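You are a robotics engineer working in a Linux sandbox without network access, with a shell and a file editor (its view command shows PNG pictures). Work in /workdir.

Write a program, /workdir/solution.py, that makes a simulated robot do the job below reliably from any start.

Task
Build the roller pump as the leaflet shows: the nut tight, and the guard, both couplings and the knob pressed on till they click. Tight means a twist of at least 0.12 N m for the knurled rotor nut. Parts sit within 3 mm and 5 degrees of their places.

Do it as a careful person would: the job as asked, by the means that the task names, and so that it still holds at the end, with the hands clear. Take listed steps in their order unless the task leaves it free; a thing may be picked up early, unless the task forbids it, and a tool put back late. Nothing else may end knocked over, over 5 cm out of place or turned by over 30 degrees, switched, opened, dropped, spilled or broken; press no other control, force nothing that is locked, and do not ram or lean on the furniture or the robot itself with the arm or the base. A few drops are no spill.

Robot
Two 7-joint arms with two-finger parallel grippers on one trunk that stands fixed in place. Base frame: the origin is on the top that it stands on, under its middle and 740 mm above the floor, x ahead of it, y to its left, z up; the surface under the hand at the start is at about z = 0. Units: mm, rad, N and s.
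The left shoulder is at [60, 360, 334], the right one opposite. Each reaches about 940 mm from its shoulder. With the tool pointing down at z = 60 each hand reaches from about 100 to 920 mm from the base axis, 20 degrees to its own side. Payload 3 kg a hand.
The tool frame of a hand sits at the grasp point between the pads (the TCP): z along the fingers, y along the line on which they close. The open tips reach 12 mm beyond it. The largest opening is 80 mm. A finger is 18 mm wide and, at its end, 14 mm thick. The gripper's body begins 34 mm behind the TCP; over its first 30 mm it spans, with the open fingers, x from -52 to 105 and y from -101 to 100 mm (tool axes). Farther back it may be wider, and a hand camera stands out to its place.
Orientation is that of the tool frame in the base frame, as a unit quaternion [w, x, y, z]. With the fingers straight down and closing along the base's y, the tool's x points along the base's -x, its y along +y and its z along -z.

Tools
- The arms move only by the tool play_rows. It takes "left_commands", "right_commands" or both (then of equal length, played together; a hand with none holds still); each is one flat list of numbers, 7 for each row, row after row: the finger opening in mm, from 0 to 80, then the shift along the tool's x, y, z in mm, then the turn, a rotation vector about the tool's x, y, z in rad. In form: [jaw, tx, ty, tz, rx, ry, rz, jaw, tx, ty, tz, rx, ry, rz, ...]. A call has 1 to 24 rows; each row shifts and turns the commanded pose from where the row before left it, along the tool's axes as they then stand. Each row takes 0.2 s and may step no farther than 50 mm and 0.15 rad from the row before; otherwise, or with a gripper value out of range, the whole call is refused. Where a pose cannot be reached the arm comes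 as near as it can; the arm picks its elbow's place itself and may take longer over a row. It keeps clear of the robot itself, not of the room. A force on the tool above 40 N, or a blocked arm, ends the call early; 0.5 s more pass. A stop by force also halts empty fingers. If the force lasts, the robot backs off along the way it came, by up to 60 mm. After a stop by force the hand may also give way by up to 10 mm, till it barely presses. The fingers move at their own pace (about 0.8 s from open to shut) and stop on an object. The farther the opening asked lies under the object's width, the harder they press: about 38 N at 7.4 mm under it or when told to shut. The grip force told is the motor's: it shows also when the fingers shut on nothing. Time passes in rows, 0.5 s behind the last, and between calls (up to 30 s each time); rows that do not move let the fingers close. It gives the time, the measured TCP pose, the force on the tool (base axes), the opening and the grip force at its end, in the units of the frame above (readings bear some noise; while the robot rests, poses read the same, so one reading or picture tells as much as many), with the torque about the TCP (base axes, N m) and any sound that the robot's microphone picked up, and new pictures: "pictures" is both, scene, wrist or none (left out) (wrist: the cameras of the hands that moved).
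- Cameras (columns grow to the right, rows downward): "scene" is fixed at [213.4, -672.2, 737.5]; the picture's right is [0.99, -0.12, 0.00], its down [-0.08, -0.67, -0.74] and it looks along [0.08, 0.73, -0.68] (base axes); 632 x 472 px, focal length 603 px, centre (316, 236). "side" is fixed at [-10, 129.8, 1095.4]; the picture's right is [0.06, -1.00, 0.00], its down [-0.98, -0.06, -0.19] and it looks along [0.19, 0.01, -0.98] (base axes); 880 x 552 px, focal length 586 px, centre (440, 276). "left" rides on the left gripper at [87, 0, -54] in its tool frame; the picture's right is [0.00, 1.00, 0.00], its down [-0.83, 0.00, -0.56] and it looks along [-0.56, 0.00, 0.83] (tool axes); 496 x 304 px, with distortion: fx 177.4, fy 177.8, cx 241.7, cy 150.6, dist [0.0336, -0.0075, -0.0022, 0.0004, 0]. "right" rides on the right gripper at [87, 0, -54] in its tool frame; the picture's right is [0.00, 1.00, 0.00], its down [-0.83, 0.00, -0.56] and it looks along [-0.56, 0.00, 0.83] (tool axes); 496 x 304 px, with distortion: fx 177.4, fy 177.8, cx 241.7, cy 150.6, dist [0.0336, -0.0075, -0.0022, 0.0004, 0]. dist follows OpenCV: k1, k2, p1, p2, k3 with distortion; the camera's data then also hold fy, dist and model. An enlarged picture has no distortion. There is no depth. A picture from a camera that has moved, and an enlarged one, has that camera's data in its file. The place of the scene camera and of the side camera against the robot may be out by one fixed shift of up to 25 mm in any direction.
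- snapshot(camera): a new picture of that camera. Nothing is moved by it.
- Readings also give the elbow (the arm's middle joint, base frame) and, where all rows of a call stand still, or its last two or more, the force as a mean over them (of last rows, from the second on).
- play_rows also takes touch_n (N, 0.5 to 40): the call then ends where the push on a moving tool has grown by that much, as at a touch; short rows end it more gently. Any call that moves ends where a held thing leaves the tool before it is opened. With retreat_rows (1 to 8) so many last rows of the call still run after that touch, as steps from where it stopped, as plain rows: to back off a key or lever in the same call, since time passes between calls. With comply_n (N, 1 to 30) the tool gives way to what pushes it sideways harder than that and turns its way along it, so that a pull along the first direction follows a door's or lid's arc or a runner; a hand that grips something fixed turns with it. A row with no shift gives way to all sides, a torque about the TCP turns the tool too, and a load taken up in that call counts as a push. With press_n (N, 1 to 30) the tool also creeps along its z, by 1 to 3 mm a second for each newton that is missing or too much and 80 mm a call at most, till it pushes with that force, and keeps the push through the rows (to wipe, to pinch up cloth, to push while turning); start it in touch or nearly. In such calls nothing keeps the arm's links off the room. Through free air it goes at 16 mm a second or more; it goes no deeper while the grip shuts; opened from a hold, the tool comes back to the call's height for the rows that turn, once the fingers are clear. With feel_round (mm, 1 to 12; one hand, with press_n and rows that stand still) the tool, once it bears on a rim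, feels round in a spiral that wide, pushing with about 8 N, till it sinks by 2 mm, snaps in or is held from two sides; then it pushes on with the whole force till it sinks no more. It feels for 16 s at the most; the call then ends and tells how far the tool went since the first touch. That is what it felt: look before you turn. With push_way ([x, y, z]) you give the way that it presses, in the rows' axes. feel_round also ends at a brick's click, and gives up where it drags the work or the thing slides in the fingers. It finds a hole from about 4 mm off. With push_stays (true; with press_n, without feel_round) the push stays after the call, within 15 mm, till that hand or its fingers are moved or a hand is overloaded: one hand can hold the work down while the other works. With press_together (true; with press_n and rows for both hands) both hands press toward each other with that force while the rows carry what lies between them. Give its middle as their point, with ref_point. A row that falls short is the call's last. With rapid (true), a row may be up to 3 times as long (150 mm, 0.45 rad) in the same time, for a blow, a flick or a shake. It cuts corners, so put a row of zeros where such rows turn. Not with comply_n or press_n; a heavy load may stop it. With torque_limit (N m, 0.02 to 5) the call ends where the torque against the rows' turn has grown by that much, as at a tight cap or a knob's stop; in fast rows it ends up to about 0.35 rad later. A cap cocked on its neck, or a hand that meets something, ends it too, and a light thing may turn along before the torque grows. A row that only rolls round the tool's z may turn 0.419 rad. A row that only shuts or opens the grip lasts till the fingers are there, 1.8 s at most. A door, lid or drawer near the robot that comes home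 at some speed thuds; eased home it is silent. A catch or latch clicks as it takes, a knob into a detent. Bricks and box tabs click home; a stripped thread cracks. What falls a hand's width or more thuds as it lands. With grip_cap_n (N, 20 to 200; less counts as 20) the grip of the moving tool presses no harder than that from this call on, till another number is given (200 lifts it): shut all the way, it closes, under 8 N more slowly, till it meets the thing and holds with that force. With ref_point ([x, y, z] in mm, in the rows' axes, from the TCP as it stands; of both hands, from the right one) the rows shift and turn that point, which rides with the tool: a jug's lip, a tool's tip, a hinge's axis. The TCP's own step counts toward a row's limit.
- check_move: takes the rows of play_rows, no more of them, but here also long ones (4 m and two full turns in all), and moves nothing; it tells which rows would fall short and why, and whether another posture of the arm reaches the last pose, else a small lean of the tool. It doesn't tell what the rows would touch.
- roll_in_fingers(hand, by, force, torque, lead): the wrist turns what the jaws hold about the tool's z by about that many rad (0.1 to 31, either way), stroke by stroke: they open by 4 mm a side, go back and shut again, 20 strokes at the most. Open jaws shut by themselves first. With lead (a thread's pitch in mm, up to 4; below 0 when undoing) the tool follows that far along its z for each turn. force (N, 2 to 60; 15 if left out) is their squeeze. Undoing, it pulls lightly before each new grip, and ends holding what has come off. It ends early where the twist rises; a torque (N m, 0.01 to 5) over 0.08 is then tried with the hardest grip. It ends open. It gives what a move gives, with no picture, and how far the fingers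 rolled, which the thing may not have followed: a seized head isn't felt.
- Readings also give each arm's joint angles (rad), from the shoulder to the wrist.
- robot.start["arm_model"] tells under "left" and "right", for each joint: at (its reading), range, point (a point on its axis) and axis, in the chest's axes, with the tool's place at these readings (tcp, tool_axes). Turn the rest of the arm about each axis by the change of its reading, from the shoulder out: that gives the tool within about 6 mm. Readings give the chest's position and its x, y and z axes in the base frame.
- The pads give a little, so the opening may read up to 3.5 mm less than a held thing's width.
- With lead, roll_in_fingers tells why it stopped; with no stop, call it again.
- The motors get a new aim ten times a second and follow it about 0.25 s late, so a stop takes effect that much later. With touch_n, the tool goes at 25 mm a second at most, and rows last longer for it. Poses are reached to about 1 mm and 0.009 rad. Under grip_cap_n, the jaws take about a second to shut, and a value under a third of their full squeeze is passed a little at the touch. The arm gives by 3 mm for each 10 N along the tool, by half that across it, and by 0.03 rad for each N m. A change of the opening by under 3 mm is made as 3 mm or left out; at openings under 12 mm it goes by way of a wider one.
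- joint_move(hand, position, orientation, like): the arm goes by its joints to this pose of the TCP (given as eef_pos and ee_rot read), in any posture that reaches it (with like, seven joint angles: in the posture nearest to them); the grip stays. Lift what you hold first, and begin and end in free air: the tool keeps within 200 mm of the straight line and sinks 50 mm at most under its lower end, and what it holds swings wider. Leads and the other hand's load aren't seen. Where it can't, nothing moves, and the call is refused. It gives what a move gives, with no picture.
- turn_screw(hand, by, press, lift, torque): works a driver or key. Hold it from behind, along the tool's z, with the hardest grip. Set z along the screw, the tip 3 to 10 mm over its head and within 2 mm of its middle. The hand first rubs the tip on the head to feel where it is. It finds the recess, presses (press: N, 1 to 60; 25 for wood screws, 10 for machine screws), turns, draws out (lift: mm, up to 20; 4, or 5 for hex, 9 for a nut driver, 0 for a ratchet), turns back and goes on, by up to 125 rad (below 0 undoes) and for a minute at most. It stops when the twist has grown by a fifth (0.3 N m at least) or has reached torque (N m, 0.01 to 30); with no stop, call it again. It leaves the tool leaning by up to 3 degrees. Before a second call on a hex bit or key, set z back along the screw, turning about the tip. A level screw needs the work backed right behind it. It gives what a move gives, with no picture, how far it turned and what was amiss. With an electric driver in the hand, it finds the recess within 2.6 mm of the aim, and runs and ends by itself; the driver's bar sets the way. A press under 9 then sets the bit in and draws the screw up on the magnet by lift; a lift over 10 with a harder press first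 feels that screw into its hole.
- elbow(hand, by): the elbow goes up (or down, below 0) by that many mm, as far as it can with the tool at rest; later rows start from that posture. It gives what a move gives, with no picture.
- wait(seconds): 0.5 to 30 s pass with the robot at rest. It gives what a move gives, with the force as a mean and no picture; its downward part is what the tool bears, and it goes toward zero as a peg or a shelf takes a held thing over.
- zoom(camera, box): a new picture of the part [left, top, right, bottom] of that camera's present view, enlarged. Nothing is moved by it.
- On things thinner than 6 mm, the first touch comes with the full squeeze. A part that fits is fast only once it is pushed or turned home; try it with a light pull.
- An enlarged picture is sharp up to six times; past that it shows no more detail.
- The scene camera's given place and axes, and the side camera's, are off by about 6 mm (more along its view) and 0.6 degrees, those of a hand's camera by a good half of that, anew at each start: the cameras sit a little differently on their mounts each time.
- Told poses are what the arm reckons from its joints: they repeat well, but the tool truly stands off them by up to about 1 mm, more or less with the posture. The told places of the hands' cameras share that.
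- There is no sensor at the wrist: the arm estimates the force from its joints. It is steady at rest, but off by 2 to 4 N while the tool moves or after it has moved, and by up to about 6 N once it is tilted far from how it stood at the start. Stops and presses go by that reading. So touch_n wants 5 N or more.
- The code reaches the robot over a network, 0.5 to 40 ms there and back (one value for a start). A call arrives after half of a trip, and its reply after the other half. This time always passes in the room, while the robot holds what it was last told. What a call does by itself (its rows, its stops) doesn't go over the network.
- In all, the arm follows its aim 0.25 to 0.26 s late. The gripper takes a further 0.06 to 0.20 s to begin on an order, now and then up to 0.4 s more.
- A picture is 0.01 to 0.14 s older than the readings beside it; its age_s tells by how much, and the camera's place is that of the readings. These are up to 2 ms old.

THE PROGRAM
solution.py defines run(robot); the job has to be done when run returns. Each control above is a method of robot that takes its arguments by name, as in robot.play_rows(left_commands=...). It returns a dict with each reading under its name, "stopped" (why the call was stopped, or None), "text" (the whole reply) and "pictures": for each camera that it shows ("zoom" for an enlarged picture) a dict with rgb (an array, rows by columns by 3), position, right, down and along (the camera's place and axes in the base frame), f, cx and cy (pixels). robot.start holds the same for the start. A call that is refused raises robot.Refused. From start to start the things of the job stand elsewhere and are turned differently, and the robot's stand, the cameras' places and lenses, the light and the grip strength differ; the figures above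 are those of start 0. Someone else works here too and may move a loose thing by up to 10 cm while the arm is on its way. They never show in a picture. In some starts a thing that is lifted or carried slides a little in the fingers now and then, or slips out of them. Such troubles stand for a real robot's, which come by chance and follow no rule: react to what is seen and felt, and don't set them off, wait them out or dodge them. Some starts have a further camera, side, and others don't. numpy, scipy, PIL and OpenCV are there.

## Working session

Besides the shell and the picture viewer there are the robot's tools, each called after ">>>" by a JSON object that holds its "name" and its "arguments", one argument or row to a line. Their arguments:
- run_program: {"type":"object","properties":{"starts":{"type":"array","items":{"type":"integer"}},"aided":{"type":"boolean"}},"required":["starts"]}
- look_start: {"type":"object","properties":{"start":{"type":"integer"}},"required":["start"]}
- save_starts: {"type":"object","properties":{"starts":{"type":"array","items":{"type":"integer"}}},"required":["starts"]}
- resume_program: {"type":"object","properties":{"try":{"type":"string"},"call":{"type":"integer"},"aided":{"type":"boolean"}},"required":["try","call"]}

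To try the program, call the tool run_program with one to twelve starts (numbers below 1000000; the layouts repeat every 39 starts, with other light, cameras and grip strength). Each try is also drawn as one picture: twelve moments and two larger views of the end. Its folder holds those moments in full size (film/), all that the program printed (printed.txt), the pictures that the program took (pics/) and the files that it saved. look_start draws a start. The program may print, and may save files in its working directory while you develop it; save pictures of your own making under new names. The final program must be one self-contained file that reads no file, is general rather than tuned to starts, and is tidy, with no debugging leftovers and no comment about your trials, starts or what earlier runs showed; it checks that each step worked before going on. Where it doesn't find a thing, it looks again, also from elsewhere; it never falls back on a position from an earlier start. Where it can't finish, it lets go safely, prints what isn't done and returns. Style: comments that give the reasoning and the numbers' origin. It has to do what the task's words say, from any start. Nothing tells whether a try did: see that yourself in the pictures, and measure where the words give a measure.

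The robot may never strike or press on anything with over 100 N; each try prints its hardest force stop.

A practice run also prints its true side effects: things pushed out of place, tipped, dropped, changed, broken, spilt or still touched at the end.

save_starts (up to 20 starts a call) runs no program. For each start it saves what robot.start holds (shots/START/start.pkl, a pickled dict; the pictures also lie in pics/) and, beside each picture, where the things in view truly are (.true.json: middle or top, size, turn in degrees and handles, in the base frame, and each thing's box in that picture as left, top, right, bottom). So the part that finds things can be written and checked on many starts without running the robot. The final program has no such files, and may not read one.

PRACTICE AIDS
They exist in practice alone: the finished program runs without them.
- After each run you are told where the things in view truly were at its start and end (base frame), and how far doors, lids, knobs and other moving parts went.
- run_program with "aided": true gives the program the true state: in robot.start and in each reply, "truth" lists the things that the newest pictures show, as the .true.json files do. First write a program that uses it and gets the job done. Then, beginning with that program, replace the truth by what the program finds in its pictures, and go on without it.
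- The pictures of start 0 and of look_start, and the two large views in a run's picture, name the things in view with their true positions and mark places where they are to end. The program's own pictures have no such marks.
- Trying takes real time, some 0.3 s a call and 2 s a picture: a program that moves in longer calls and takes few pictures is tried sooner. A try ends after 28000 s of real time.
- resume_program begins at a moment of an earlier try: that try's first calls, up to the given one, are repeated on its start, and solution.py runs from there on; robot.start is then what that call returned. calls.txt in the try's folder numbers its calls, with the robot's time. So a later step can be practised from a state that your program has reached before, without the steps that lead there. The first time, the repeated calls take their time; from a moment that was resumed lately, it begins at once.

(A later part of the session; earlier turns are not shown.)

```bash
cd /workdir && cat src/00_head.py src/10_geometry.py src/20_shapes.py src/30_parts.py
```

```text
"""Builds the roller pump of the leaflet with two arms and their hand cameras."""

import contextlib
import functools
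import itertools
import re
from dataclasses import dataclass

import cv2
import numpy as np
from scipy.spatial.distance import cdist
from scipy.spatial.transform import Rotation


# ---------------------------------------------------------------------------------------------
# Poses: 4 x 4 matrices, lengths in mm
# ---------------------------------------------------------------------------------------------

UP = np.array([0.0, 0.0, 1.0])


def pose(position=(0, 0, 0), axes=None):
    matrix = np.eye(4)
    matrix[:3, 3] = position
    if axes is not None:
        matrix[:3, :3] = axes
    return matrix


def shift(x=0.0, y=0.0, z=0.0):
    return pose((x, y, z))


def turn(x=0.0, y=0.0, z=0.0):
    """A pure turn, given as a rotation vector."""
    return pose(axes=cv2.Rodrigues(np.array([x, y, z], float))[0])


def inverse(matrix):
    return pose(-matrix[:3, :3].T @ matrix[:3, 3], matrix[:3, :3].T)


def apply(matrix, points):
    return np.asarray(points, float) @ matrix[:3, :3].T + matrix[:3, 3]


def apply_each(matrices, points):
    """The points in each of the poses: an array of poses by points by 3."""
    matrices = np.asarray(matrices)
    return points @ matrices[:, :3, :3].transpose(0, 2, 1) + matrices[:, None, :3, 3]


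def rotation_vector(matrix):
    return Rotation.from_matrix(matrix[:3, :3]).as_rotvec()


def heading(matrix):
    """The direction of a pose's x axis, seen from above."""
    return np.arctan2(matrix[1, 0], matrix[0, 0])


def lean(matrix):
    """How far a pose's z axis is from pointing up."""
    return np.arccos(np.clip(matrix[2, 2], -1, 1))


def wrap(angle, period=2 * np.pi):
    return (angle + period / 2) % period - period / 2


def upright(x, y, z=0.0, yaw=0.0):
    return shift(x, y, z) @ turn(z=yaw)


def moved(matrix, step):
    """The pose after a step (shift, rotation vector) along its own axes."""
    return matrix @ shift(*step[:3]) @ turn(*step[3:])


def between(start, path, step, swing):
    """Poses from the start through the path, at most so many mm and rad apart."""
    poses = [start]
    for goal in path:
        here = poses[-1]
        way, angle = goal[:3, 3] - here[:3, 3], rotation_vector(inverse(here) @ goal)
        count = int(max(norm(way) / step, norm(angle) / swing) - 1e-6) + 1
        poses += [shift(*way * k / count) @ here @ turn(*angle * k / count)
                  for k in range(1, count + 1)]
    return poses


def norm(vector):
    return np.linalg.norm(vector, axis=-1)



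def grid(low, high, spacing, height):
    """Level points from corner to corner, as an array of rows (y) by columns (x) by 3."""
    x, y = np.meshgrid(*(np.arange(a, b + 1e-6, spacing) for a, b in zip(low, high)))
    return np.dstack([x, y, np.full(x.shape, float(height))])
# ---------------------------------------------------------------------------------------------
# Shapes: every solid is a profile swept round a point (a turned part) or round a rectangle
# ---------------------------------------------------------------------------------------------

SKIN = 0.7  # how far under its surface the points lie that stand for a solid


class Solid:
    """A profile of (distance from the core, height) corners, swept round the core rectangle.

    The profile runs anticlockwise: out along the bottom, up the outside, in along the top and,
    if it is hollow, down the bore. `lines` are the corners that show as a line even where
    they are not on the outline. A solid that isn't `drawn` only hides what is behind it.
    """

    def __init__(self, profile, at=(0, 0), core=(0, 0), lines=(), drawn=True, opaque=True):
        self.profile = np.array(profile, float)
        self.at, self.core = np.array(at, float), np.array(core, float)
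        self.lines, self.drawn, self.opaque = lines, drawn, opaque
        step = np.roll(self.profile, -1, 0) - self.profile
        self.normals = np.stack([step[:, 1], -step[:, 0]], 1) / norm(step)[:, None]
        self.bore, self.radius = self.profile[:, 0].min() or -np.inf, self.profile[:, 0].max()
        self.low, self.high = self.profile[:, 1].min(), self.profile[:, 1].max()
        # The section as a 0.1 mm grid, worn down by 0.2 mm so that no edge hides itself.
        cells = np.round((self.profile - [0, self.low]) * 10 + 4).astype(np.int32)
        cells[cells[:, 0] == 4, 0] = 0
        self.section = np.zeros(cells.max(0)[::-1] + 5, np.uint8)
        cv2.fillPoly(self.section, [cells], 1)
        self.section = cv2.erode(self.section, np.ones((5, 5), np.uint8)).astype(bool)

    def outward(self, points):
        """Level distance of points from the core."""
        return norm(np.maximum(np.abs(points[..., :2] - self.at) - self.core, 0))

    def distance(self, points):
        """Distance of points from the solid, taken as a plain tube; 0 or less inside."""
        outward = self.outward(points)
        beside = np.maximum(outward - self.radius, self.bore - outward)
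        over = np.maximum(points[..., 2] - self.high, self.low - points[..., 2])
        outside = np.hypot(np.maximum(beside, 0), np.maximum(over, 0))
        return outside + np.minimum(np.maximum(beside, over), 0)

    def hides(self, points, eye):
        """Which of the points lie behind this solid, seen from the eye."""
        ray = eye - points
        ray[np.abs(ray) < 1e-9] = 1e-9
        low = np.append(self.at - self.core - self.radius, self.low)
        high = np.append(self.at + self.core + self.radius, self.high)
        first, second = (low - points) / ray, (high - points) / ray
        enter = np.maximum(np.minimum(first, second).max(1), 0)
        leave = np.minimum(np.maximum(first, second).min(1), 1)
        hidden = enter < leave
        if hidden.any():
            along = np.linspace(enter[hidden], leave[hidden], 40).T[..., None]
            probes = points[hidden, None] + along * ray[hidden, None]
            rows = np.clip((probes[..., 2] - self.low) * 10 + 4.5, 0, len(self.section) - 1)
            columns = np.minimum(self.outward(probes) * 10 + 4.5, self.section.shape[1] - 1)
            hidden[hidden] = self.section[rows.astype(int), columns.astype(int)].any(1)
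        return hidden

    def rim(self, distance, spacing):
        """Points and outward directions round the core, at that distance from it."""
        count = max(2 if self.core.any() else 3, int(distance * np.pi / 2 / spacing + 0.5))
        angle = (np.arange(4 * count) + 0.5) * np.pi / 2 / count
        out = [np.stack([np.cos(angle), np.sin(angle)], 1)]
        feet = [np.sign(out[0]) * self.core]
        for axis in (0, 1):
            count = int(2 * self.core[axis] / spacing)
            for side in (-1, 1):
                foot, way = np.zeros((count, 2)), np.zeros((count, 2))
                foot[:, axis] = ((np.arange(count) + 0.5) * 2 / max(count, 1) - 1) * self.core[axis]
                foot[:, 1 - axis], way[:, 1 - axis] = side * self.core[1 - axis], side
                feet.append(foot)
                out.append(way)
        out = np.vstack(out)
        return self.at + np.vstack(feet) + distance * out, out

    def filling(self):
        """Points just under the solid's outside, which show how far its patch should reach."""
        spacing = max(3.0, (self.radius + self.core.max()) / 8)
        level = self.rim(self.radius - SKIN, spacing)[0]
        heights = np.linspace(self.low + SKIN, self.high - SKIN, 3)
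        return np.vstack([np.column_stack([level, np.full(len(level), z)]) for z in heights])

    def edges(self, eye, spacing):
        """Points and tangents of the lines that the eye would see, if nothing were in the way."""
        def facing(points, out, normal):
            ray = eye - points
            return normal[0] * (ray[:, :2] * out).sum(1) + normal[1] * ray[:, 2] > 0

        found = []
        angle = (np.arange(120) + 0.5) * np.pi / 60
        around = np.stack([np.cos(angle), np.sin(angle)], 1)
        feet = self.at + np.sign(around) * self.core
        for i, (distance, height) in enumerate(self.profile):
            before, after = self.normals[i - 1], self.normals[i]
            if distance > 0:
                level, out = self.rim(distance, spacing)
                points = np.column_stack([level, np.full(len(level), height)])
                one, other = facing(points, out, before), facing(points, out, after)
                convex = before[0] * after[1] - before[1] * after[0] > 0
                keep = one | other if i in self.lines else (one != other) & convex
                tangents = np.column_stack([-out[:, 1], out[:, 0], np.zeros(len(out))])
                found.append((points[keep], tangents[keep], i, out[keep]))  #DEV found.append((points[keep], tangents[keep]))
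            end = self.profile[(i + 1) % len(self.profile)]
            count = int((end[1] - height) / spacing)
            if after[0] > 0 and count > 0:
                starts = np.column_stack([feet + distance * around, np.full(120, height)])
                ends = np.column_stack([feet + end[0] * around, np.full(120, end[1])])
                seen = facing(starts, around, after)
                for k in np.flatnonzero(seen != np.roll(seen, 1)):
                    way = ends[k] - starts[k]
                    points = starts[k] + np.outer((np.arange(count) + 0.5) / count, way)
                    found.append((points, np.tile(way / norm(way), (count, 1)), i + 0.5, np.tile(around[k], (count, 1))))  #DEV found.append((points, np.tile(way / norm(way), (count, 1))))
        return found


def post(radius, low, high, bevel=0.0, **options):
    """A solid cylinder, or with `core` a box, with a bevel round its top."""
    top = [(radius, high - bevel), (radius - bevel, high)] if bevel else [(radius, high)]
    return Solid([(0, low), (radius, low), *top, (0, high)], **options)


def block(half_x, half_y, low, high, corner=0.5, **options):
    return post(corner, low, high, core=(half_x - corner, half_y - corner), **options)


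def tube(inner, outer, low, high, **options):
    return Solid([(inner, low), (outer, low), (outer, high), (inner, high)], **options)


def mark(radius, height, **options):
    """A line on a level face: the rim of a hole or of a patch of colour."""
    profile = [(0, height - 0.2), (radius - 0.2, height - 0.2), (radius, height), (0, height)]
    return Solid(profile, lines=(2,), opaque=False, **options)


def hidden_by(scene, points, eye):
    """Which of the points (base frame) a scene, a list of (solids, pose), hides from the eye."""
    hidden = np.zeros(len(points), bool)
    for solids, place in scene:
        back = inverse(place)
        local, local_eye = apply(back, points), apply(back, eye)
        for solid in solids:
            if solid.opaque:
                hidden |= solid.hides(local, local_eye)
    return hidden




def gap(scene, points):
    """Distance of each point (base frame) from the nearest solid of a scene."""
    nearest = np.full(points.shape[:-1], np.inf)
    for solids, place in scene:
        local = apply(inverse(place), points)
        for solid in solids:
            nearest = np.minimum(nearest, solid.distance(local))
    return nearest

# ---------------------------------------------------------------------------------------------
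# The pump. Sizes are the parts' own, in mm; each frame lies in the middle of the part's foot.
# ---------------------------------------------------------------------------------------------

PINS = [(17, 17), (-17, 17), (-17, -17), (17, -17)]
PORTS = {"inlet coupling": (61.2, -15.5), "outlet coupling": (61.2, 15.5)}
KNOB_SHAFT = (94.0, -36.0)
DECK = 46.0  # height of the base's top; the base's frame lies on it, x towards the lugs

RING = Solid([(38.4, 0), (42, 0), (42, 4.4), (41.4, 5), (39, 5), (38.4, 4.4)])
LUGS = [block(7.8, 2.3, 0, 6, corner=1, at=(62, side * 29.05)) for side in (-1, 1)]
SHAFT = [block(3.9, 3.9, 0, 25), post(3, 25, 48.2, bevel=1.2)]
BOX = [block(90, 56, -DECK, 0, corner=3, at=(22, 0), drawn=False),
       block(112, 12, -DECK, 3 - DECK, at=(22, 0), drawn=False),  # its two tabs and their bolts
       *(post(5, 3 - DECK, 6 - DECK, at=(x, 0), drawn=False) for x in (-79, 123))]
DIAL = [post(5.8, 0, 2.2, bevel=0.4, at=KNOB_SHAFT), post(3, 2.2, 13.5, bevel=1.2, at=KNOB_SHAFT)]
BASE = [RING, *LUGS, *SHAFT, *DIAL, *BOX]

ROTOR = [block(24, 24, 0, 8, corner=7, lines=(2,)), block(6.9, 6.9, 8, 26.6, lines=(2,)),
         *(post(2.9, 8, 32.7, bevel=1.2, at=pin) for pin in PINS)]
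ROLLER = [Solid([(3.2, 0), (9.5, 0), (10, 0.5), (10, 17.5), (9.5, 18), (4.3, 18), (3.2, 16.9)],
                lines=(3, 4, 5, 6))]
PLATE = [block(24, 24, 0, 8, corner=7, lines=(2,)),
         *(mark(3.65, 8, at=at) for at in [(0, 0), *PINS])]
NUT = [Solid([(0, 0), (7, 0), (7, 3.7), (12.05, 3.7), (12.05, 14), (0, 14)], lines=(4,)),
       mark(3.4, 14)]
CASSETTE = [tube(42.9, 48, 0, 39.5, lines=(2, 3)),
            block(13.8, 25.9, 0, 39, corner=1, at=(60, 0), lines=(2,)),
            *(post(10, 39, 40.4, at=port, lines=(2,)) for port in PORTS.values()),
            *(post(4, 40.4, 48.8, bevel=1.2, at=port) for port in PORTS.values())]
# The guard is clear; only a band round its rim and a ring round its handle show.
GUARD = [post(48, 0, 7.4, drawn=False, opaque=False), tube(45.8, 48, 5.7, 7.4),
         post(18, 7.4, 23.4, drawn=False, opaque=False), tube(16.5, 18, 21.7, 22.7)]
KNOB = [post(13.1, 0, 17.4, bevel=1.4), mark(10, 17.5)]
COUPLING = [Solid([(0, 0), (8, 0), (8.42, 0.4), (8.42, 13.4), (7.4, 14.4), (0, 14.4)], lines=(3,)),
            Solid([(0, 14.4), (2.95, 14.4), (2.95, 18.4), (4, 18.4), (2.95, 23.4), (4, 23.4),
                   (2.8, 29.4), (0, 29.4)], lines=(6,)), mark(1.7, 29.4)]


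@dataclass(eq=False)
class Kind:
    """What is known of a part before it is seen."""
    name: str
    solids: list
    colour: str
    band: tuple  # inner and outer radius and height of the patch of that colour, seen from above
    period: float  # the turn about its z after which it looks the same; 0 if it is round
    leans: tuple = (0,)  # how far it is tipped in each way that it can rest, the usual one first
    tinted: int = 2  # how many of its solids, from the first on, have the colour

    def __post_init__(self):
        self.height = max(solid.high for solid in self.solids)
        self.radius = max(norm(solid.at) + norm(solid.core) + solid.radius for solid in self.solids)
        self.cloud = np.vstack([solid.filling() for solid in self.solids[:self.tinted]])
        self.hull = np.vstack([solid.filling() for solid in self.solids
                               if solid.high - solid.low > SKIN])
        self.rests = [self.resting(turn(y=angle)) for angle in self.leans]

    def resting(self, turned):
        """The part's pose if, so turned, it lies on the table with its middle over the origin."""
        x, y, _ = apply(turned, (0, 0, self.cloud[:, 2].mean()))
        return shift(-x, -y, SKIN - apply(turned, self.hull)[:, 2].min()) @ turned


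@dataclass(eq=False)
class Thing:
    """A part where it was seen, with the share of its outline that the picture bore out."""
    kind: Kind
    place: np.ndarray
    score: float = 1.0

    @property
    def middle(self):
        return apply(self.place, [0, 0, self.kind.height / 2])

    @property
    def lying(self):
        return 0.5 < lean(self.place) < 2.6


QUARTER, HALF, WHOLE = np.pi / 2, np.pi, 2 * np.pi
base = Kind("pump base", BASE, "dark", (38, 43, DECK + 3), WHOLE, tinted=3)
# On its side, the rotor rests on an edge of its plate and on the tips of two pins.
rotor = Kind("rotor", ROTOR, "orange", (0, 24, 7), QUARTER, (0, QUARTER + 0.17, HALF))
roller = Kind("roller", ROLLER, "grey", (0, 11, 14), 0, (0, QUARTER), tinted=1)
plate = Kind("plate", PLATE, "yellow", (0, 24, 6), QUARTER, (0, QUARTER), tinted=1)
nut = Kind("nut", NUT, "dark", (0, 12, 10), 0, (0, QUARTER, HALF), tinted=1)
cassette = Kind("cassette", CASSETTE, "teal", (38, 52, 30), WHOLE)
guard = Kind("guard", GUARD, "grey", (0, 47, 8), 0, tinted=1)
knob = Kind("knob", KNOB, "grey", (0, 13, 12), 0, (0, QUARTER, HALF), tinted=1)
inlet = Kind("inlet coupling", COUPLING, "blue", (0, 10, 9), 0, (QUARTER, 0))
outlet = Kind("outlet coupling", COUPLING, "red", (0, 10, 9), 0, (QUARTER, 0))
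```

```bash
cd /workdir && cat src/40_views.py src/50_finding.py
```

```text
# ---------------------------------------------------------------------------------------------
# Pictures, and fitting a shape's edges to them
# ---------------------------------------------------------------------------------------------

class View:
    """An enlarged (so undistorted) picture of a hand camera, with the tool's pose at the time."""

    def __init__(self, picture, tool, camera, scene=()):
        self.rgb, self.tool, self.camera, self.scene = picture["rgb"], tool, camera, list(scene)
        self.focal = picture["f"]
        self.centre = np.array([picture["cx"], picture["cy"]]) - 0.5  # to pixel indices
        self.size = np.array(self.rgb.shape[1::-1])
        lab = cv2.cvtColor(self.rgb.astype(np.float32) / 255, cv2.COLOR_RGB2Lab)
        # Colour counts for more than brightness, since shadows change only the latter.
        self.lab = cv2.GaussianBlur(lab * np.float32([1, 1.5, 1.5]), (0, 0), 0.8)

    @property
    def pose(self):
        return self.tool @ self.camera.mount

    @property
    def eye(self):
        return self.pose[:3, 3]

    def depth(self, points):
        return apply(inverse(self.pose), points)[..., 2]

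    def project(self, points):
        local = apply(inverse(self.pose), points)
        return local[..., :2] / np.maximum(local[..., 2:], 1) * self.focal + self.centre

    def on_level(self, pixels, height):
        """Where the rays of these pixels meet the level plane at that height."""
        slopes = (np.asarray(pixels, float) - self.centre) / self.focal
        rays = np.concatenate([slopes, np.ones_like(slopes[..., :1])], -1) @ self.pose[:3, :3].T
        return self.eye + rays * (height - self.eye[2]) / np.minimum(rays[..., 2:], -1e-3)

    def holds(self, pixels, margin=3):
        return ((pixels > margin) & (pixels < self.size - 1 - margin)).all(-1)

    def sample(self, image, pixels):
        pixels = pixels.astype(np.float32)
        return cv2.remap(image, pixels[..., 0], pixels[..., 1], cv2.INTER_LINEAR,
                         borderMode=cv2.BORDER_REPLICATE)

    def edges(self, solids, place, scene=()):
        """Points (base frame) on the shape's visible lines, and their normals in the picture."""
        eye = apply(inverse(place), self.eye)
        spacing = 5 * max(self.depth(place[:3, 3]), 60) / self.focal  # a point every 5 pixels
        lines = [line for solid in solids if solid.drawn for line in solid.edges(eye, spacing)]
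        points = apply(place, np.vstack([line[0] for line in lines]))
        tangents = np.vstack([line[1] for line in lines]) @ place[:3, :3].T
        keep = self.holds(self.project(points))
        keep[keep] = ~hidden_by([(solids, place), *scene, *self.scene], points[keep], self.eye)
        points, tangents = points[keep], tangents[keep]
        along = self.project(points + 0.1 * tangents) - self.project(points)
        along /= norm(along)[:, None] + 1e-9
        return points, np.column_stack([-along[:, 1], along[:, 0]])

    def nearest_edges(self, points, normals, reach):
        """How far along each normal the best edge within reach (pixels) lies, and its contrast."""
        offsets = np.arange(-reach - 1, reach + 1.01, 0.5)
        line = self.project(points)[:, None] + offsets[:, None] * normals[:, None]
        aside = 1.5 * normals[:, None, ::-1] * [1, -1]
        colours = sum(self.sample(self.lab, line + k * aside) for k in (-1, 0, 1)) / 3
        contrast = norm(colours[:, 2:] - colours[:, :-2])
        left, middle, right = contrast[:, :-2], contrast[:, 1:-1], contrast[:, 2:]
        offsets = offsets[2:-2]
        merit = np.sqrt(middle) * np.exp(-0.8 * (offsets / reach) ** 2)
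        merit[(middle < left) | (middle <= right)] = 0
        best = np.arange(len(points)), merit.argmax(1)
        bend = np.minimum(left[best] - 2 * middle[best] + right[best], -1e-6)
        fine = np.clip(0.25 * (left[best] - right[best]) / bend, -0.5, 0.5)
        return offsets[best[1]] + fine, np.where(merit[best] > 0, middle[best], 0)


def support(solids, place, views, scene=()):
    """The share of the shape's visible lines that have an edge in the pictures, 0 to 1."""
    hits = []
    for view in views:
        points, normals = view.edges(solids, place, scene)
        if len(points):
            offsets, contrast = view.nearest_edges(points, normals, 3)
            found = (view.project(points) + offsets[:, None] * normals)[None]
            along = normals[:, ::-1] * [0.5, -0.5]
            crossing = norm(view.sample(view.lab, found + along) - view.sample(view.lab, found - along))
            # Grain and wood give contrasts up to about 1. A true edge lies within 1.5 pixels,
            # and the colour changes across it rather than along it.
            hits.append(np.clip(contrast - 0.8 - 1.5 * crossing[0], 0, 1)
                        * np.clip(2 - np.abs(offsets), 0, 1))
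    return float(np.concatenate(hits).mean()) if sum(map(len, hits)) > 12 else 0.0


def best_of(solids, place, changes, view, blur, scene=()):
    """The pose after that one of the changes (base frame) which lays most lines on edges.

    An edge counts if it lies within `blur` (mm) of the line.
    """
    points, normals = view.edges(solids, place, scene)
    if len(points) < 5:
        return place
    pixels = view.project(apply_each(changes, points))
    across = normals * max(0.75, blur * view.focal / view.depth(place[:3, 3]))
    contrast = norm(view.sample(view.lab, pixels + across) - view.sample(view.lab, pixels - across))
    return changes[np.sqrt(np.minimum(contrast, 15)).mean(1).argmax()] @ place


def slide(solids, place, view, reach, scene=()):
    """The pose, shifted level by up to `reach`, that suits the picture best."""
    for span in (reach, reach / 4):
        shifts = [shift(*way) for way in grid([-span] * 2, [span] * 2, span / 8, 0).reshape(-1, 3)]
        place = best_of(solids, place, shifts, view, span / 12, scene)
    return place


def fit(solids, place, views, freedom, reach, scene=(), about=None, mount_freedom=(0,) * 6):
    """Move a shape till its lines lie on the pictures' edges; returns its pose.

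    `freedom` is how far (mm, rad) it may be off along and about its own axes, or those of the
    pose `about`; `reach` (mm) is how far edges are looked for at first. With `mount_freedom`,
    the mount of the views' camera is adjusted too.
    """
    frame = place if about is None else about
    within = inverse(frame) @ place
    spread = np.array([*freedom, *mount_freedom], float)
    free = spread > 0
    total = np.zeros(12)
    for share in (1, 0.8, 0.6, 0.4, 0.25, 0.15, 0, 0):
        rows, misses, weights, scales = [], [], [], []
        for view in views:
            points, normals = view.edges(solids, place, scene)
            if len(points) < 5:
                continue
            seen = apply(inverse(view.pose), points)
            pixels = max(2.5, share * reach * view.focal / seen[:, 2].mean())
            offsets, contrast = view.nearest_edges(points, normals, pixels)
            # How each point moves along its normal as it moves in the camera's frame.
            slope = np.column_stack([normals, -(normals * seen[:, :2]).sum(1) / seen[:, 2]])
            slope *= view.focal / seen[:, 2:]
            own = slope @ view.pose[:3, :3].T @ frame[:3, :3]
            rows.append(np.hstack([own, np.cross(apply(inverse(frame), points), own),
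                                   -slope, -np.cross(seen, slope)]))
            misses.append(offsets)
            weights.append(np.clip(contrast / 3, 0, 1) ** 2)
            scales.append(np.full(len(points), pixels))
        if not rows:
            break
        rows = np.vstack(rows)[:, free]
        misses, weights, scales = map(np.concatenate, (misses, weights, scales))
        step = np.zeros(12)
        # Neighbouring points share their errors, so each counts a tenth against the prior.
        for tolerance in (0.8, 0.5, 0.35, 0.3, 0.3):
            left = (misses - rows @ step[free]) / (tolerance * scales)
            weighted = rows.T * (0.1 * weights / (1 + left ** 2) ** 2)
            step[free] = np.linalg.solve(weighted @ rows + np.diag(spread[free] ** -2),
                                         weighted @ misses - total[free] / spread[free] ** 2)
        total += step
        frame = moved(frame, step[:6])
        place = frame @ within
        views[0].camera.mount = moved(views[0].camera.mount, step[6:])
    return place



# ---------------------------------------------------------------------------------------------
# Finding things: patches of colour say where to look, the outline says what is there
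# ---------------------------------------------------------------------------------------------

WORK_AREA = np.array([[-40.0, -640.0], [660.0, 640.0]])  # what lies beyond is out of reach

# Hue (degrees), its tolerance and least strength, in log colour ratios against the table's wood.
# Taking them against the wood cancels the camera's colour cast and exposure.
HUES = {"red": (5, 22, 0.25), "orange": (-42, 24, 0.25), "yellow": (-90, 22, 0.25),
        "teal": (168, 26, 0.22), "blue": (120, 22, 0.42)}


def shows(view, points, scene=()):
    """Which of the points lie in the picture, with nothing known in front of them."""
    seen = view.holds(view.project(points)) & (view.depth(points) > 20)
    seen[seen] = ~hidden_by([*scene, *view.scene], points[seen], view.eye)
    return seen


def colours(view, scene=()):
    """For each colour name, a picture that is 1 where the view has that colour."""
    red, green, blue = cv2.split(np.log(cv2.GaussianBlur(np.float32(view.rgb), (0, 0), 0.8) + 8))
    tones = np.dstack([green, red - green, blue - green])
    table = grid(*WORK_AREA, 12, 0).reshape(-1, 3)
    table = table[shows(view, table, scene)]
    wood = view.sample(tones, view.project(table)[None])[0] if len(table) > 9 else tones[::9, ::9]
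    light, warm, cool = cv2.split(tones - np.median(wood.reshape(-1, 3), 0))
    hue, strength = np.degrees(np.arctan2(cool, warm)), np.hypot(warm, cool)
    masks = {name: (np.abs(wrap(hue - middle, 360)) < tolerance) & (strength > least)
             for name, (middle, tolerance, least) in HUES.items()}
    masks["dark"] = (light < -0.5) & (strength < 0.42) & (cool > -0.03)
    # Wood is warm, so whatever has no colour of its own looks bluish beside it.
    masks["grey"] = masks["dark"] | (np.abs(hue - 115) < 35) & (strength > 0.065) & (strength < 0.42)
    masks["not wood"] = masks["dark"] | (strength > 0.09)
    return {name: np.float32(mask) for name, mask in masks.items()}


def patches(view, mask, band):
    """Middles of the patches in a mask that fill the band and stand free of their surroundings."""
    inner, outer, height = band
    corners = view.on_level(view.size * [[0, 0], [0, 1], [1, 0], [1, 1]], height)[:, :2]
    low, high = np.maximum(corners.min(0), WORK_AREA[0]), np.minimum(corners.max(0), WORK_AREA[1])
    if (high - low < 4).any():
        return []
    points = grid(low, high, 2, height)
    pixels = view.project(points)
    flat = view.sample(mask, pixels) * view.holds(pixels)
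    distance = norm(grid([-outer - 9] * 2, [outer + 9] * 2, 2, 0))
    inside = (distance >= inner) & (distance <= outer)
    beside = (distance <= outer + 9) & ((distance < inner - 3) | (distance > outer + 3))
    merit = cv2.filter2D(flat, -1, np.float32(inside / inside.sum() - beside / beside.sum()))
    merit = cv2.GaussianBlur(merit, (0, 0), 1)
    peaks = (merit > 0.15) & (merit == cv2.dilate(merit, np.ones((int(outer) | 1,) * 2)))
    return points[peaks][np.argsort(-merit[peaks])] - height * UP


def filled(view, mask, kind, places):
    """For each pose of the part, the share of it that falls on the mask."""
    pixels = view.project(apply_each(places, kind.cloud))
    return (view.sample(mask, pixels) * view.holds(pixels)).mean(1)


def settle(kind, place, view, reach, scene=()):
    """Fit a part that may slide and turn on the level face it rests on; returns a Thing."""
    place = slide(kind.solids, place, view, reach, scene)
    pivot = shift(*apply(place, [0, 0, kind.height / 2]))
    turns = kind.period or Thing(kind, place).lying
    freedom = 3, 3, 0, 0, 0, 0.15 if turns else 0
    reach = 2 + kind.radius / 25 if turns else 0.6
    place = fit(kind.solids, place, [view], freedom, reach, scene, about=pivot)
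    return Thing(kind, place, support(kind.solids, place, [view], scene))


def recognise(kind, view, masks, spot, scene=()):
    """The part of this kind that best explains the patch at the spot, or None."""
    # Blurred by a millimetre, a patch is filled best by a pose that is centred on it.
    mask, found = cv2.GaussianBlur(masks[kind.colour], (0, 0), view.focal / view.depth(spot)), []
    for rest in kind.rests:
        period = WHOLE if Thing(kind, rest).lying else kind.period
        yaws = np.arange(0, period, 0.1) if period else [0]
        slack = max(4, kind.radius / 8)
        spots = (spot + grid([-slack] * 2, [slack] * 2, slack / 3, 0)).reshape(-1, 3)
        places = np.array([turn(z=yaw) @ rest for yaw in yaws])[:, None].repeat(len(spots), 1)
        places[..., :3, 3] += spots
        places = places.reshape(-1, 4, 4)
        shares = filled(view, mask, kind, places)
        if shares.max() > 0.2:
            thing = settle(kind, places[shares.argmax()], view, slack, scene)
            thing.score *= 0.7 + 0.3 * view.holds(view.project(apply(thing.place, kind.cloud))).mean()
            thing.score *= 1 if rest is kind.rests[0] else 0.8  # in doubt, it rests as usual
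            found.append(thing)
    return max(found, key=lambda thing: thing.score, default=None)


def sightings(kinds, views, scene=()):
    """All parts of these kinds that the views may show on the table, some of them doubtful.

    Big parts come first, so that their ports and pins aren't taken for small parts.
    """
    masks, scene, found = [colours(view, scene) for view in views], list(scene), []
    for kind in sorted(kinds, key=lambda kind: -kind.radius):
        seen = []
        for view, mask in zip(views, masks):
            spots = np.reshape(patches(view, mask[kind.colour], kind.band), (-1, 3))
            hidden = hidden_by([*scene, *view.scene], spots + kind.band[2] * UP, view.eye)
            seen += [recognise(kind, view, mask, spot, scene) for spot in spots[~hidden][:10]]
        seen = distinct(thing for thing in seen
                        if thing and thing.score > 0.4 and gap(scene, thing.middle) > 6)
        if kind.radius > 30 and seen and seen[0].score > 0.6:
            seen = seen[:1]  # there is only one of each of the big parts
            scene.append((kind.solids, seen[0].place))
        found += seen
    return distinct(found)


def distinct(things):
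    """The best of those sightings that would stand in each other's place."""
    kept = []
    for thing in sorted(things, key=lambda thing: -thing.score):
        if all(norm(thing.middle - other.middle) > 15 for other in kept):
            kept.append(thing)
    return kept


# A leaflet is an A3 sheet that leans back by 138 mm over its height of 265 mm. Its frame lies in
# the middle of its lower edge, with x up the face and z out of it. It slides at a touch too light
# to be felt, so its solid is 6 mm too big all round, which is how well it is located.
LEAFLET = [block(155, 216, -90, 6, at=(150, 0))]
LEAFLET_LEAN = turn(y=-np.arctan2(265, 138))


def find_leaflets(views):
    """Poses of the leaflets: 420 mm of lower edge, with paper behind it and wood before it."""
    across = np.arange(-200, 201, 20)
    paper = apply(LEAFLET_LEAN, [(x, y, 0) for x in (5, 14) for y in across])
    front = [(x, y, 0) for x in (-14, -5) for y in across]
    ends = apply(LEAFLET_LEAN, [(x, side * y, 0) for x in (4, 9) for y in (220, 235, 250)
                                for side in (-1, 1)])
    points = grid((250, -1200), (800, 1200), 4, 0)
    votes = np.zeros(points.shape[:2], np.float32)
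    for view in views:
        seen = shows(view, points.reshape(-1, 3)).reshape(votes.shape)
        votes += (2 * view.sample(colours(view)["not wood"], view.project(points)) - 1) * seen
    votes = np.clip(votes, -1, 1)
    merits, yaws = [], np.arange(-0.3, 0.31, 0.03)
    for yaw in yaws:
        kernel = np.zeros((141, 141), np.float32)
        for probes, weight in ((paper, 0.5), (front, -0.35), (ends, -0.15)):
            cells = np.round(apply(turn(z=yaw), probes) / 4).astype(int) + 70
            np.add.at(kernel, (cells[:, 1], cells[:, 0]), weight / len(cells))
        merits.append(cv2.filter2D(votes, -1, kernel, borderType=cv2.BORDER_CONSTANT))
    merits, found = np.array(merits) * (np.abs(points[..., 0] - 490) < 120), []
    while merits.max() > 0.45:
        k, row, column = np.unravel_index(merits.argmax(), merits.shape)
        found.append(upright(*points[row, column], yaws[k]) @ LEAFLET_LEAN)
        merits[:, max(row - 90, 0):row + 90] = 0
    return found


def wall(leaflets):
    """The wall behind the table: beyond the leaflets' props, which are 200 mm deep."""
    x = max((place[0, 3] + 200 for place in leaflets), default=620)
    return [block(500, 2000, 0, 2000)], shift(x + 500)


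# What stands of the robot itself on the table: the camera mast, and each arm's foot and column.
FOOT = [block(80, 80, 0, 15, at=(-80, 0)), block(22, 95, 0, 15, corner=15),
        block(75, 60, 0, 110, corner=30, at=(-75, 0)), post(76, 0, 100), post(60, 100, 334)]
ROBOT = [([post(48, 0, 55), post(32, 55, 126), block(75, 20, 90, 102, 12, at=(-17, 0))], pose()),
         ([post(24, 0, 900)], shift(z=100) @ turn(y=-0.2)),
         (FOOT, shift(60, 360)), (FOOT, shift(60, -360))]
```

```bash
cd /workdir && cat src/55_linkage.py src/60_arm.py
```

```text
# ---------------------------------------------------------------------------------------------
# An arm's joints and links. A posture is seven joint angles; all works on arrays of postures.
# ---------------------------------------------------------------------------------------------

# The links as balls. Each rides on a joint, and lies so far from that joint's point along its
# axis and along the axis of another joint: joint, mm, other joint, mm, radius.
LINKS = np.array([(0, -80, 1, -40, 58), (1, -75, 0, 0, 56), (1, 0, 0, 0, 56), (1, 75, 0, 0, 56),
                  (2, -230, 1, 35, 60), (2, -160, 1, 0, 58), (2, -90, 1, 0, 58),
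                  (3, -55, 2, 0, 56), (3, 55, 2, 0, 56), (3, 25, 2, -50, 62), (3, -25, 4, 50, 62),
                  (4, -280, 5, 0, 58), (4, -215, 5, 10, 56), (4, -150, 5, 55, 40),
                  (4, -85, 5, 85, 36), (5, 75, 4, 0, 55), (5, 0, 4, 0, 55)])
ELBOW, WRIST = 7, 14  # the first balls of these parts of the arm


class Linkage:
    def __init__(self, start, side):
        model = start["arm_model"][side]
        chest = pose(start["chest position"], np.transpose(start["chest axes"]))
        self.points = apply(chest, model["point"])
        self.axes = np.array(model["axis"]) @ chest[:3, :3].T
        self.axes /= norm(self.axes)[:, None]
        self.zero, self.limits = np.array(model["at"]), np.transpose(model["range"])
        self.tool = chest @ pose(model["tcp"], np.transpose(model["tool_axes"]))
        self.twists = np.zeros((7, 4, 4))
        self.twists[:, :3, :3] = np.cross(np.eye(3), self.axes[:, None])
        self.twists[:, :3, 3] = np.cross(self.points, self.axes)
        self.sense = np.sign(self.axes[0, 2])  # the left arm is the right one's mirror image
        joint, along, other, aside, _ = LINKS.T
        self.centres = self.points[joint] + self.sense * (along[:, None] * self.axes[joint]
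                                                          + aside[:, None] * self.axes[other])

    def frames(self, postures):
        """How each link has moved since the start: an array of postures by 7 by 4 by 4."""
        angles = (postures - self.zero)[..., None, None]
        frames = (np.eye(4) + np.sin(angles) * self.twists
                  + (1 - np.cos(angles)) * (self.twists @ self.twists))
        for k in range(1, 7):
            frames[..., k, :, :] = frames[..., k - 1, :, :] @ frames[..., k, :, :]
        return frames

    def tools(self, postures):
        return self.frames(postures)[..., 6, :, :] @ self.tool

    def balls(self, postures):
        frames = self.frames(postures)[..., LINKS[:, 0], :3, :]
        return (frames[..., :3] @ self.centres[..., None])[..., 0] + frames[..., 3]

    def solve(self, tool, postures, rounds):
        """Bring postures towards a tool pose as rows do, by the least turning of the joints.

        Returns them, and by how many mm each misses the pose. A radian counts as 300 mm.
        """
        for left in range(rounds, -1, -1):
            frames = self.frames(postures)
            tools = frames[:, 6] @ self.tool
            turns = Rotation.from_matrix(tool[:3, :3] @ tools[:, :3, :3].transpose(0, 2, 1))
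            misses = np.hstack([tool[:3, 3] - tools[:, :3, 3], 300 * turns.as_rotvec()])
            if left:
                axes = (frames[..., :3, :3] @ self.axes[..., None])[..., 0]
                points = (frames[..., :3, :3] @ self.points[..., None])[..., 0] + frames[..., :3, 3]
                effects = np.dstack([np.cross(axes, tools[:, None, :3, 3] - points), 300 * axes])
                system = effects.transpose(0, 2, 1) @ effects + 50 * np.eye(6)
                steps = (effects @ np.linalg.solve(system, misses[..., None]))[..., 0]
                steps /= np.maximum(norm(steps) / 0.5, 1)[:, None]
                postures = np.clip(postures + steps, *self.limits)
        return postures, norm(misses)
# ---------------------------------------------------------------------------------------------
# An arm with its hand and camera
# ---------------------------------------------------------------------------------------------

DOWN = pose(axes=np.diag([-1.0, 1.0, -1.0]))  # fingers down, camera on the robot's side
TOUCH = 8.0  # N: twice what the force reading is off by in a move


def hand_pose(position, yaw=0.0, tilt=0.0):
    """A tool pose: fingers down, turned by yaw, then leaned so that the camera rises."""
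    return shift(*position) @ turn(z=yaw) @ DOWN @ turn(y=tilt)


def picture_axes(picture):
    u, _, v = np.linalg.svd(np.column_stack([picture[k] for k in ("right", "down", "along")]))
    return u @ v


class Camera:
    """A hand camera. `told` is its given pose in the tool frame, `mount` the calibrated one."""

    def __init__(self, picture, tool):
        self.told = inverse(tool) @ pose(picture["position"], picture_axes(picture))
        self.mount = self.told.copy()
        self.matrix = np.array([[picture["f"], 0, picture["cx"]],
                                [0, picture.get("fy", picture["f"]), picture["cy"]], [0, 0, 1]])
        self.distortion = np.array(picture.get("dist", np.zeros(5)), float)
        self.size = np.array(picture["rgb"].shape[1::-1])

    def box_round(self, points):
        """The smallest box of the picture's shape, inside it, round points in the tool frame."""
        local = apply(inverse(self.mount), points)
        local[:, 2] = np.maximum(local[:, 2], norm(local[:, :2]) / 2)  # keep the lens model valid
        pixels = cv2.projectPoints(local, np.zeros(3), np.zeros(3), self.matrix, self.distortion)
        low, high = pixels[0][:, 0].min(0), pixels[0][:, 0].max(0)
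        half = self.size / 2 * np.clip(((high - low) / self.size).max(), 1 / 6, 1)  # sharp to 6 x
        middle = np.clip((low + high) / 2, half, self.size - half)
        return [int(round(edge)) for edge in (*(middle - half), *(middle + half))]


class Arm:
    def __init__(self, robot, side):
        self.robot, self.side, self.outward = robot, side, 1 if side == "left" else -1
        self.linkage = Linkage(robot.start, side)
        self.shoulder = self.linkage.points[0]
        self.wrist_middle = self.linkage.sense * self.linkage.limits[:, 6].mean()
        self.hold = pose()  # the pose of a carried part in the tool frame
        self.clicked = False  # whether a push fit was heard to click, and not to come off since
        self.note(robot.start)
        self.aim, self.jaw = self.tool, 80.0
        self.camera = Camera(robot.start["pictures"][side], self.tool)

    def note(self, reply):
        self.reply = reply
        w, x, y, z = reply[f"{self.side}_ee_rot"]
        self.tool = pose(reply[f"{self.side}_eef_pos"], Rotation.from_quat([x, y, z, w]).as_matrix())
        self.width = reply[f"{self.side}_gripper_width"]
        self.force = np.array(reply.get(f"{self.side}_mean force", reply[f"{self.side}_force"]))
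        self.joints = np.array(reply[f"{self.side}_joint angles"])
        for heard in re.findall("heard:.*", reply.get("text", "")):
            for sound in re.findall("snap|click|pop", heard):
                self.clicked = sound != "pop"

    @staticmethod
    def rows(poses, jaw):
        """The rows that lead from each of the poses to the next."""
        steps = [inverse(a) @ b for a, b in itertools.pairwise(poses)]
        return [[min(jaw, 80), *step[:3, 3], *rotation_vector(step)] for step in steps]

    def commands(self, rows):
        return {f"{self.side}_commands": [float(value) for row in rows for value in row]}

    def play(self, rows, **options):
        """Play rows, 24 to a call; returns why they were stopped, or None."""
        for first in range(0, len(rows), 24):
            self.note(self.robot.play_rows(**self.commands(rows[first:first + 24]),
                                           pictures="none", **options))
            if self.reply["stopped"]:
                self.aim = self.tool  # after a stop, the next rows start from where the tool is
                break
        return self.reply["stopped"]

    def still(self, count):
        return [[min(self.jaw, 80), 0, 0, 0, 0, 0, 0]] * count

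    def move(self, *path, jaw=None, step=40.0, swing=0.14, rest=0, **options):
        """Go through the poses; returns why the move was stopped, or None."""
        self.jaw = self.jaw if jaw is None else jaw
        for _ in range(5):
            poses = between(self.aim, path, step, swing)
            stopped = self.play(self.rows(poses, self.jaw) + self.still(rest), **options)
            if "near the robot's body" not in (stopped or ""):
                break
            # The arm keeps farther from the mast than check_move reckons with. A lower elbow
            # takes it away from there, and the rest of the path can be played.
            self.note(self.robot.elbow(hand=self.side, by=-40))
            self.aim = self.tool
            reached = np.abs((poses - self.tool) * [100, 100, 100, 1]).sum((1, 2)).argmin()
            path = poses[min(reached + 1, len(poses) - 1):]
        # The aim carries over from call to call, unless the arm was stopped or fell short.
        self.aim = self.tool if stopped or not self.is_at(path[-1], 2.5) else path[-1]
        return stopped

    def ease(self, goal, step=4.0):
        """Go gently near things, stopping at a touch; returns whether the move was stopped.

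        The drives stop up to 0.7 mm short, and by the same while they keep their direction, so
        the hand aims off by as much as it missed last time.
        """
        return self.move(shift(*self.aim[:3, 3] - self.tool[:3, 3]) @ goal, step=step, swing=0.05,
                         touch_n=TOUCH)

    def set_jaw(self, jaw):
        self.jaw = jaw
        if self.play(self.still(1)):  # a stop halts the fingers too
            self.play(self.still(1))

    def push(self, force):
        """Push straight down, up to that force or a click; then ease off.

        The arm is a spring of 3 to 6 N a millimetre, so lowering its aim by 1 mm at a time raises
        the force without the overshoot that press_n has on a hard seat.
        """
        for _ in range(30):
            poses = self.aim, shift(z=-1) @ self.aim
            self.aim = poses[1]
            stopped = self.play(self.rows(poses, self.jaw) + self.still(3))
            note('    push', self.tool[2, 3], self.aim[2, 3], self.force) if force > 10 else 0  #DEV
            if stopped or self.clicked or self.force[2] > force:
                break
        # Some push is left on, since even a small pull draws a fit off again.
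        self.move(shift(z=-0.5) @ self.tool, step=2)

    def feel_for_hole(self):
        """Press lightly and feel round in a small spiral, till the part drops on."""
        self.play(self.still(5), press_n=8, feel_round=2,
                  push_way=[float(value) for value in -self.tool[2, :3]])
        pushed = self.tool
        # The aim is left as far below the tool as the arm gives, 0.3 mm for each newton.
        self.aim = pushed if self.reply["stopped"] else shift(z=-0.3 * self.force[2]) @ pushed
        self.move(pushed)

    def roll(self, angle, torque):
        """Screw on what the fingers hold, by that angle or up to that twist; they end open."""
        self.note(self.robot.roll_in_fingers(hand=self.side, by=angle, torque=torque, lead=1))
        self.aim, self.jaw = self.tool, self.width

    @property
    def lost_load(self):
        return "left the tool" in (self.reply.get("stopped") or "")

    def is_at(self, goal, within):
        error = inverse(goal) @ self.tool
        return norm(error[:3, 3]) < within and norm(rotation_vector(error)) < within / 60

    def reaches(self, path, jaw=None):
        """Whether the arm can go through these poses, clear of the robot itself."""
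        rows = self.rows(between(self.aim, path, 1000, 3), self.jaw if jaw is None else jaw)
        try:
            return "fall short" not in self.robot.check_move(**self.commands(rows))["text"]
        except self.robot.Refused:
            return False

    def hop(self, posture):
        """Go by the joints to a posture near the present one; returns whether the arm arrived."""
        goal = self.linkage.tools(posture)
        x, y, z, w = Rotation.from_matrix(goal[:3, :3]).as_quat().tolist()
        try:
            self.note(self.robot.joint_move(hand=self.side, position=goal[:3, 3].tolist(),
                                            orientation=[w, x, y, z], like=posture.tolist()))
        except self.robot.Refused:
            note('   hop refused', self.side, goal[:3, 3], posture, str(sys.exc_info()[1])[:200])  #DEV
            return False
        note('   hop off', self.joints - posture) if np.abs(self.joints - posture).max() > 0.08 else 0  #DEV
        self.aim = goal if self.is_at(goal, 2.5) else self.tool
        return not self.reply["stopped"] and np.abs(self.joints - posture).max() < 0.3

    def polar(self, tool):
        """A tool pose's distance and bearing from the shoulder, and the wrist's turn in it.

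        The last two are what the first and the last joint read, or in the left arm their opposites.
        """
        level = tool[:2, 3] - self.shoulder[:2]
        bearing = np.arctan2(level[1], level[0])
        yaw = np.arctan2(-tool[0, 1], tool[1, 1])
        return norm(level), bearing, self.wrist_middle + wrap(bearing - yaw - self.wrist_middle)

    def way(self, start, goal, height):
        """Poses that lead to the goal: up, round the shoulder at that height, and down again.

        The hand turns the way that keeps the wrist within its range.
        """
        ends = np.array([[*self.polar(end), max(end[2, 3], height)] for end in (start, goal)])
        _, sweep, twist, _ = ends[1] - ends[0]
        yaw = sweep - twist
        rest = rotation_vector(inverse(turn(z=yaw) @ start) @ goal)
        path = []
        for share in np.linspace(0, 1, 2 + int(max(abs(sweep) / 0.45, abs(yaw) / 1.5))):
            radius, bearing, _, z = ends[0] + share * (ends[1] - ends[0])
            axes = turn(z=share * yaw) @ start @ turn(*share * rest)
            level = self.shoulder[:2] + radius * np.array([np.cos(bearing), np.sin(bearing)])
            level[0] = min(level[0], max(start[0, 3], goal[0, 3], 380))  # short of the leaflet
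            path.append(pose((*level, z), axes[:3, :3]))
        return path[int(start[2, 3] >= height):] + [goal] * int(goal[2, 3] < height)

    def look(self, points):
        """An enlarged picture of the region round these points (base frame)."""
        box = self.camera.box_round(apply(inverse(self.tool), points))
        picture = self.robot.zoom(camera=self.side, box=box)["pictures"]["zoom"]
        # A picture's axes are told ten times as finely as the tool's own.
        tool = pose(self.tool[:3, 3], picture_axes(picture) @ self.camera.told[:3, :3].T)
        view = View(picture, tool, self.camera, [(fingers(self.width), tool)])
        DUMP(self, view, picture)  #DEV
        return view


def fingers(width):
    """The fingers in the tool frame, as far as they hide things from the camera."""
    parts = []
    for side in (-1, 1):
        parts.append(block(9.5, 7.5, -9.5, 12.5, at=(0, side * (width / 2 + 7.3))))
        parts.append(block(12, 12, -38, -9.5, at=(0, side * (width / 2 + 16))))
    return parts


def ball(centre, radius):
    """Six points that stand for a ball, for framing a picture."""
    return np.asarray(centre, float) + radius * np.vstack([np.eye(3), -np.eye(3)])
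```

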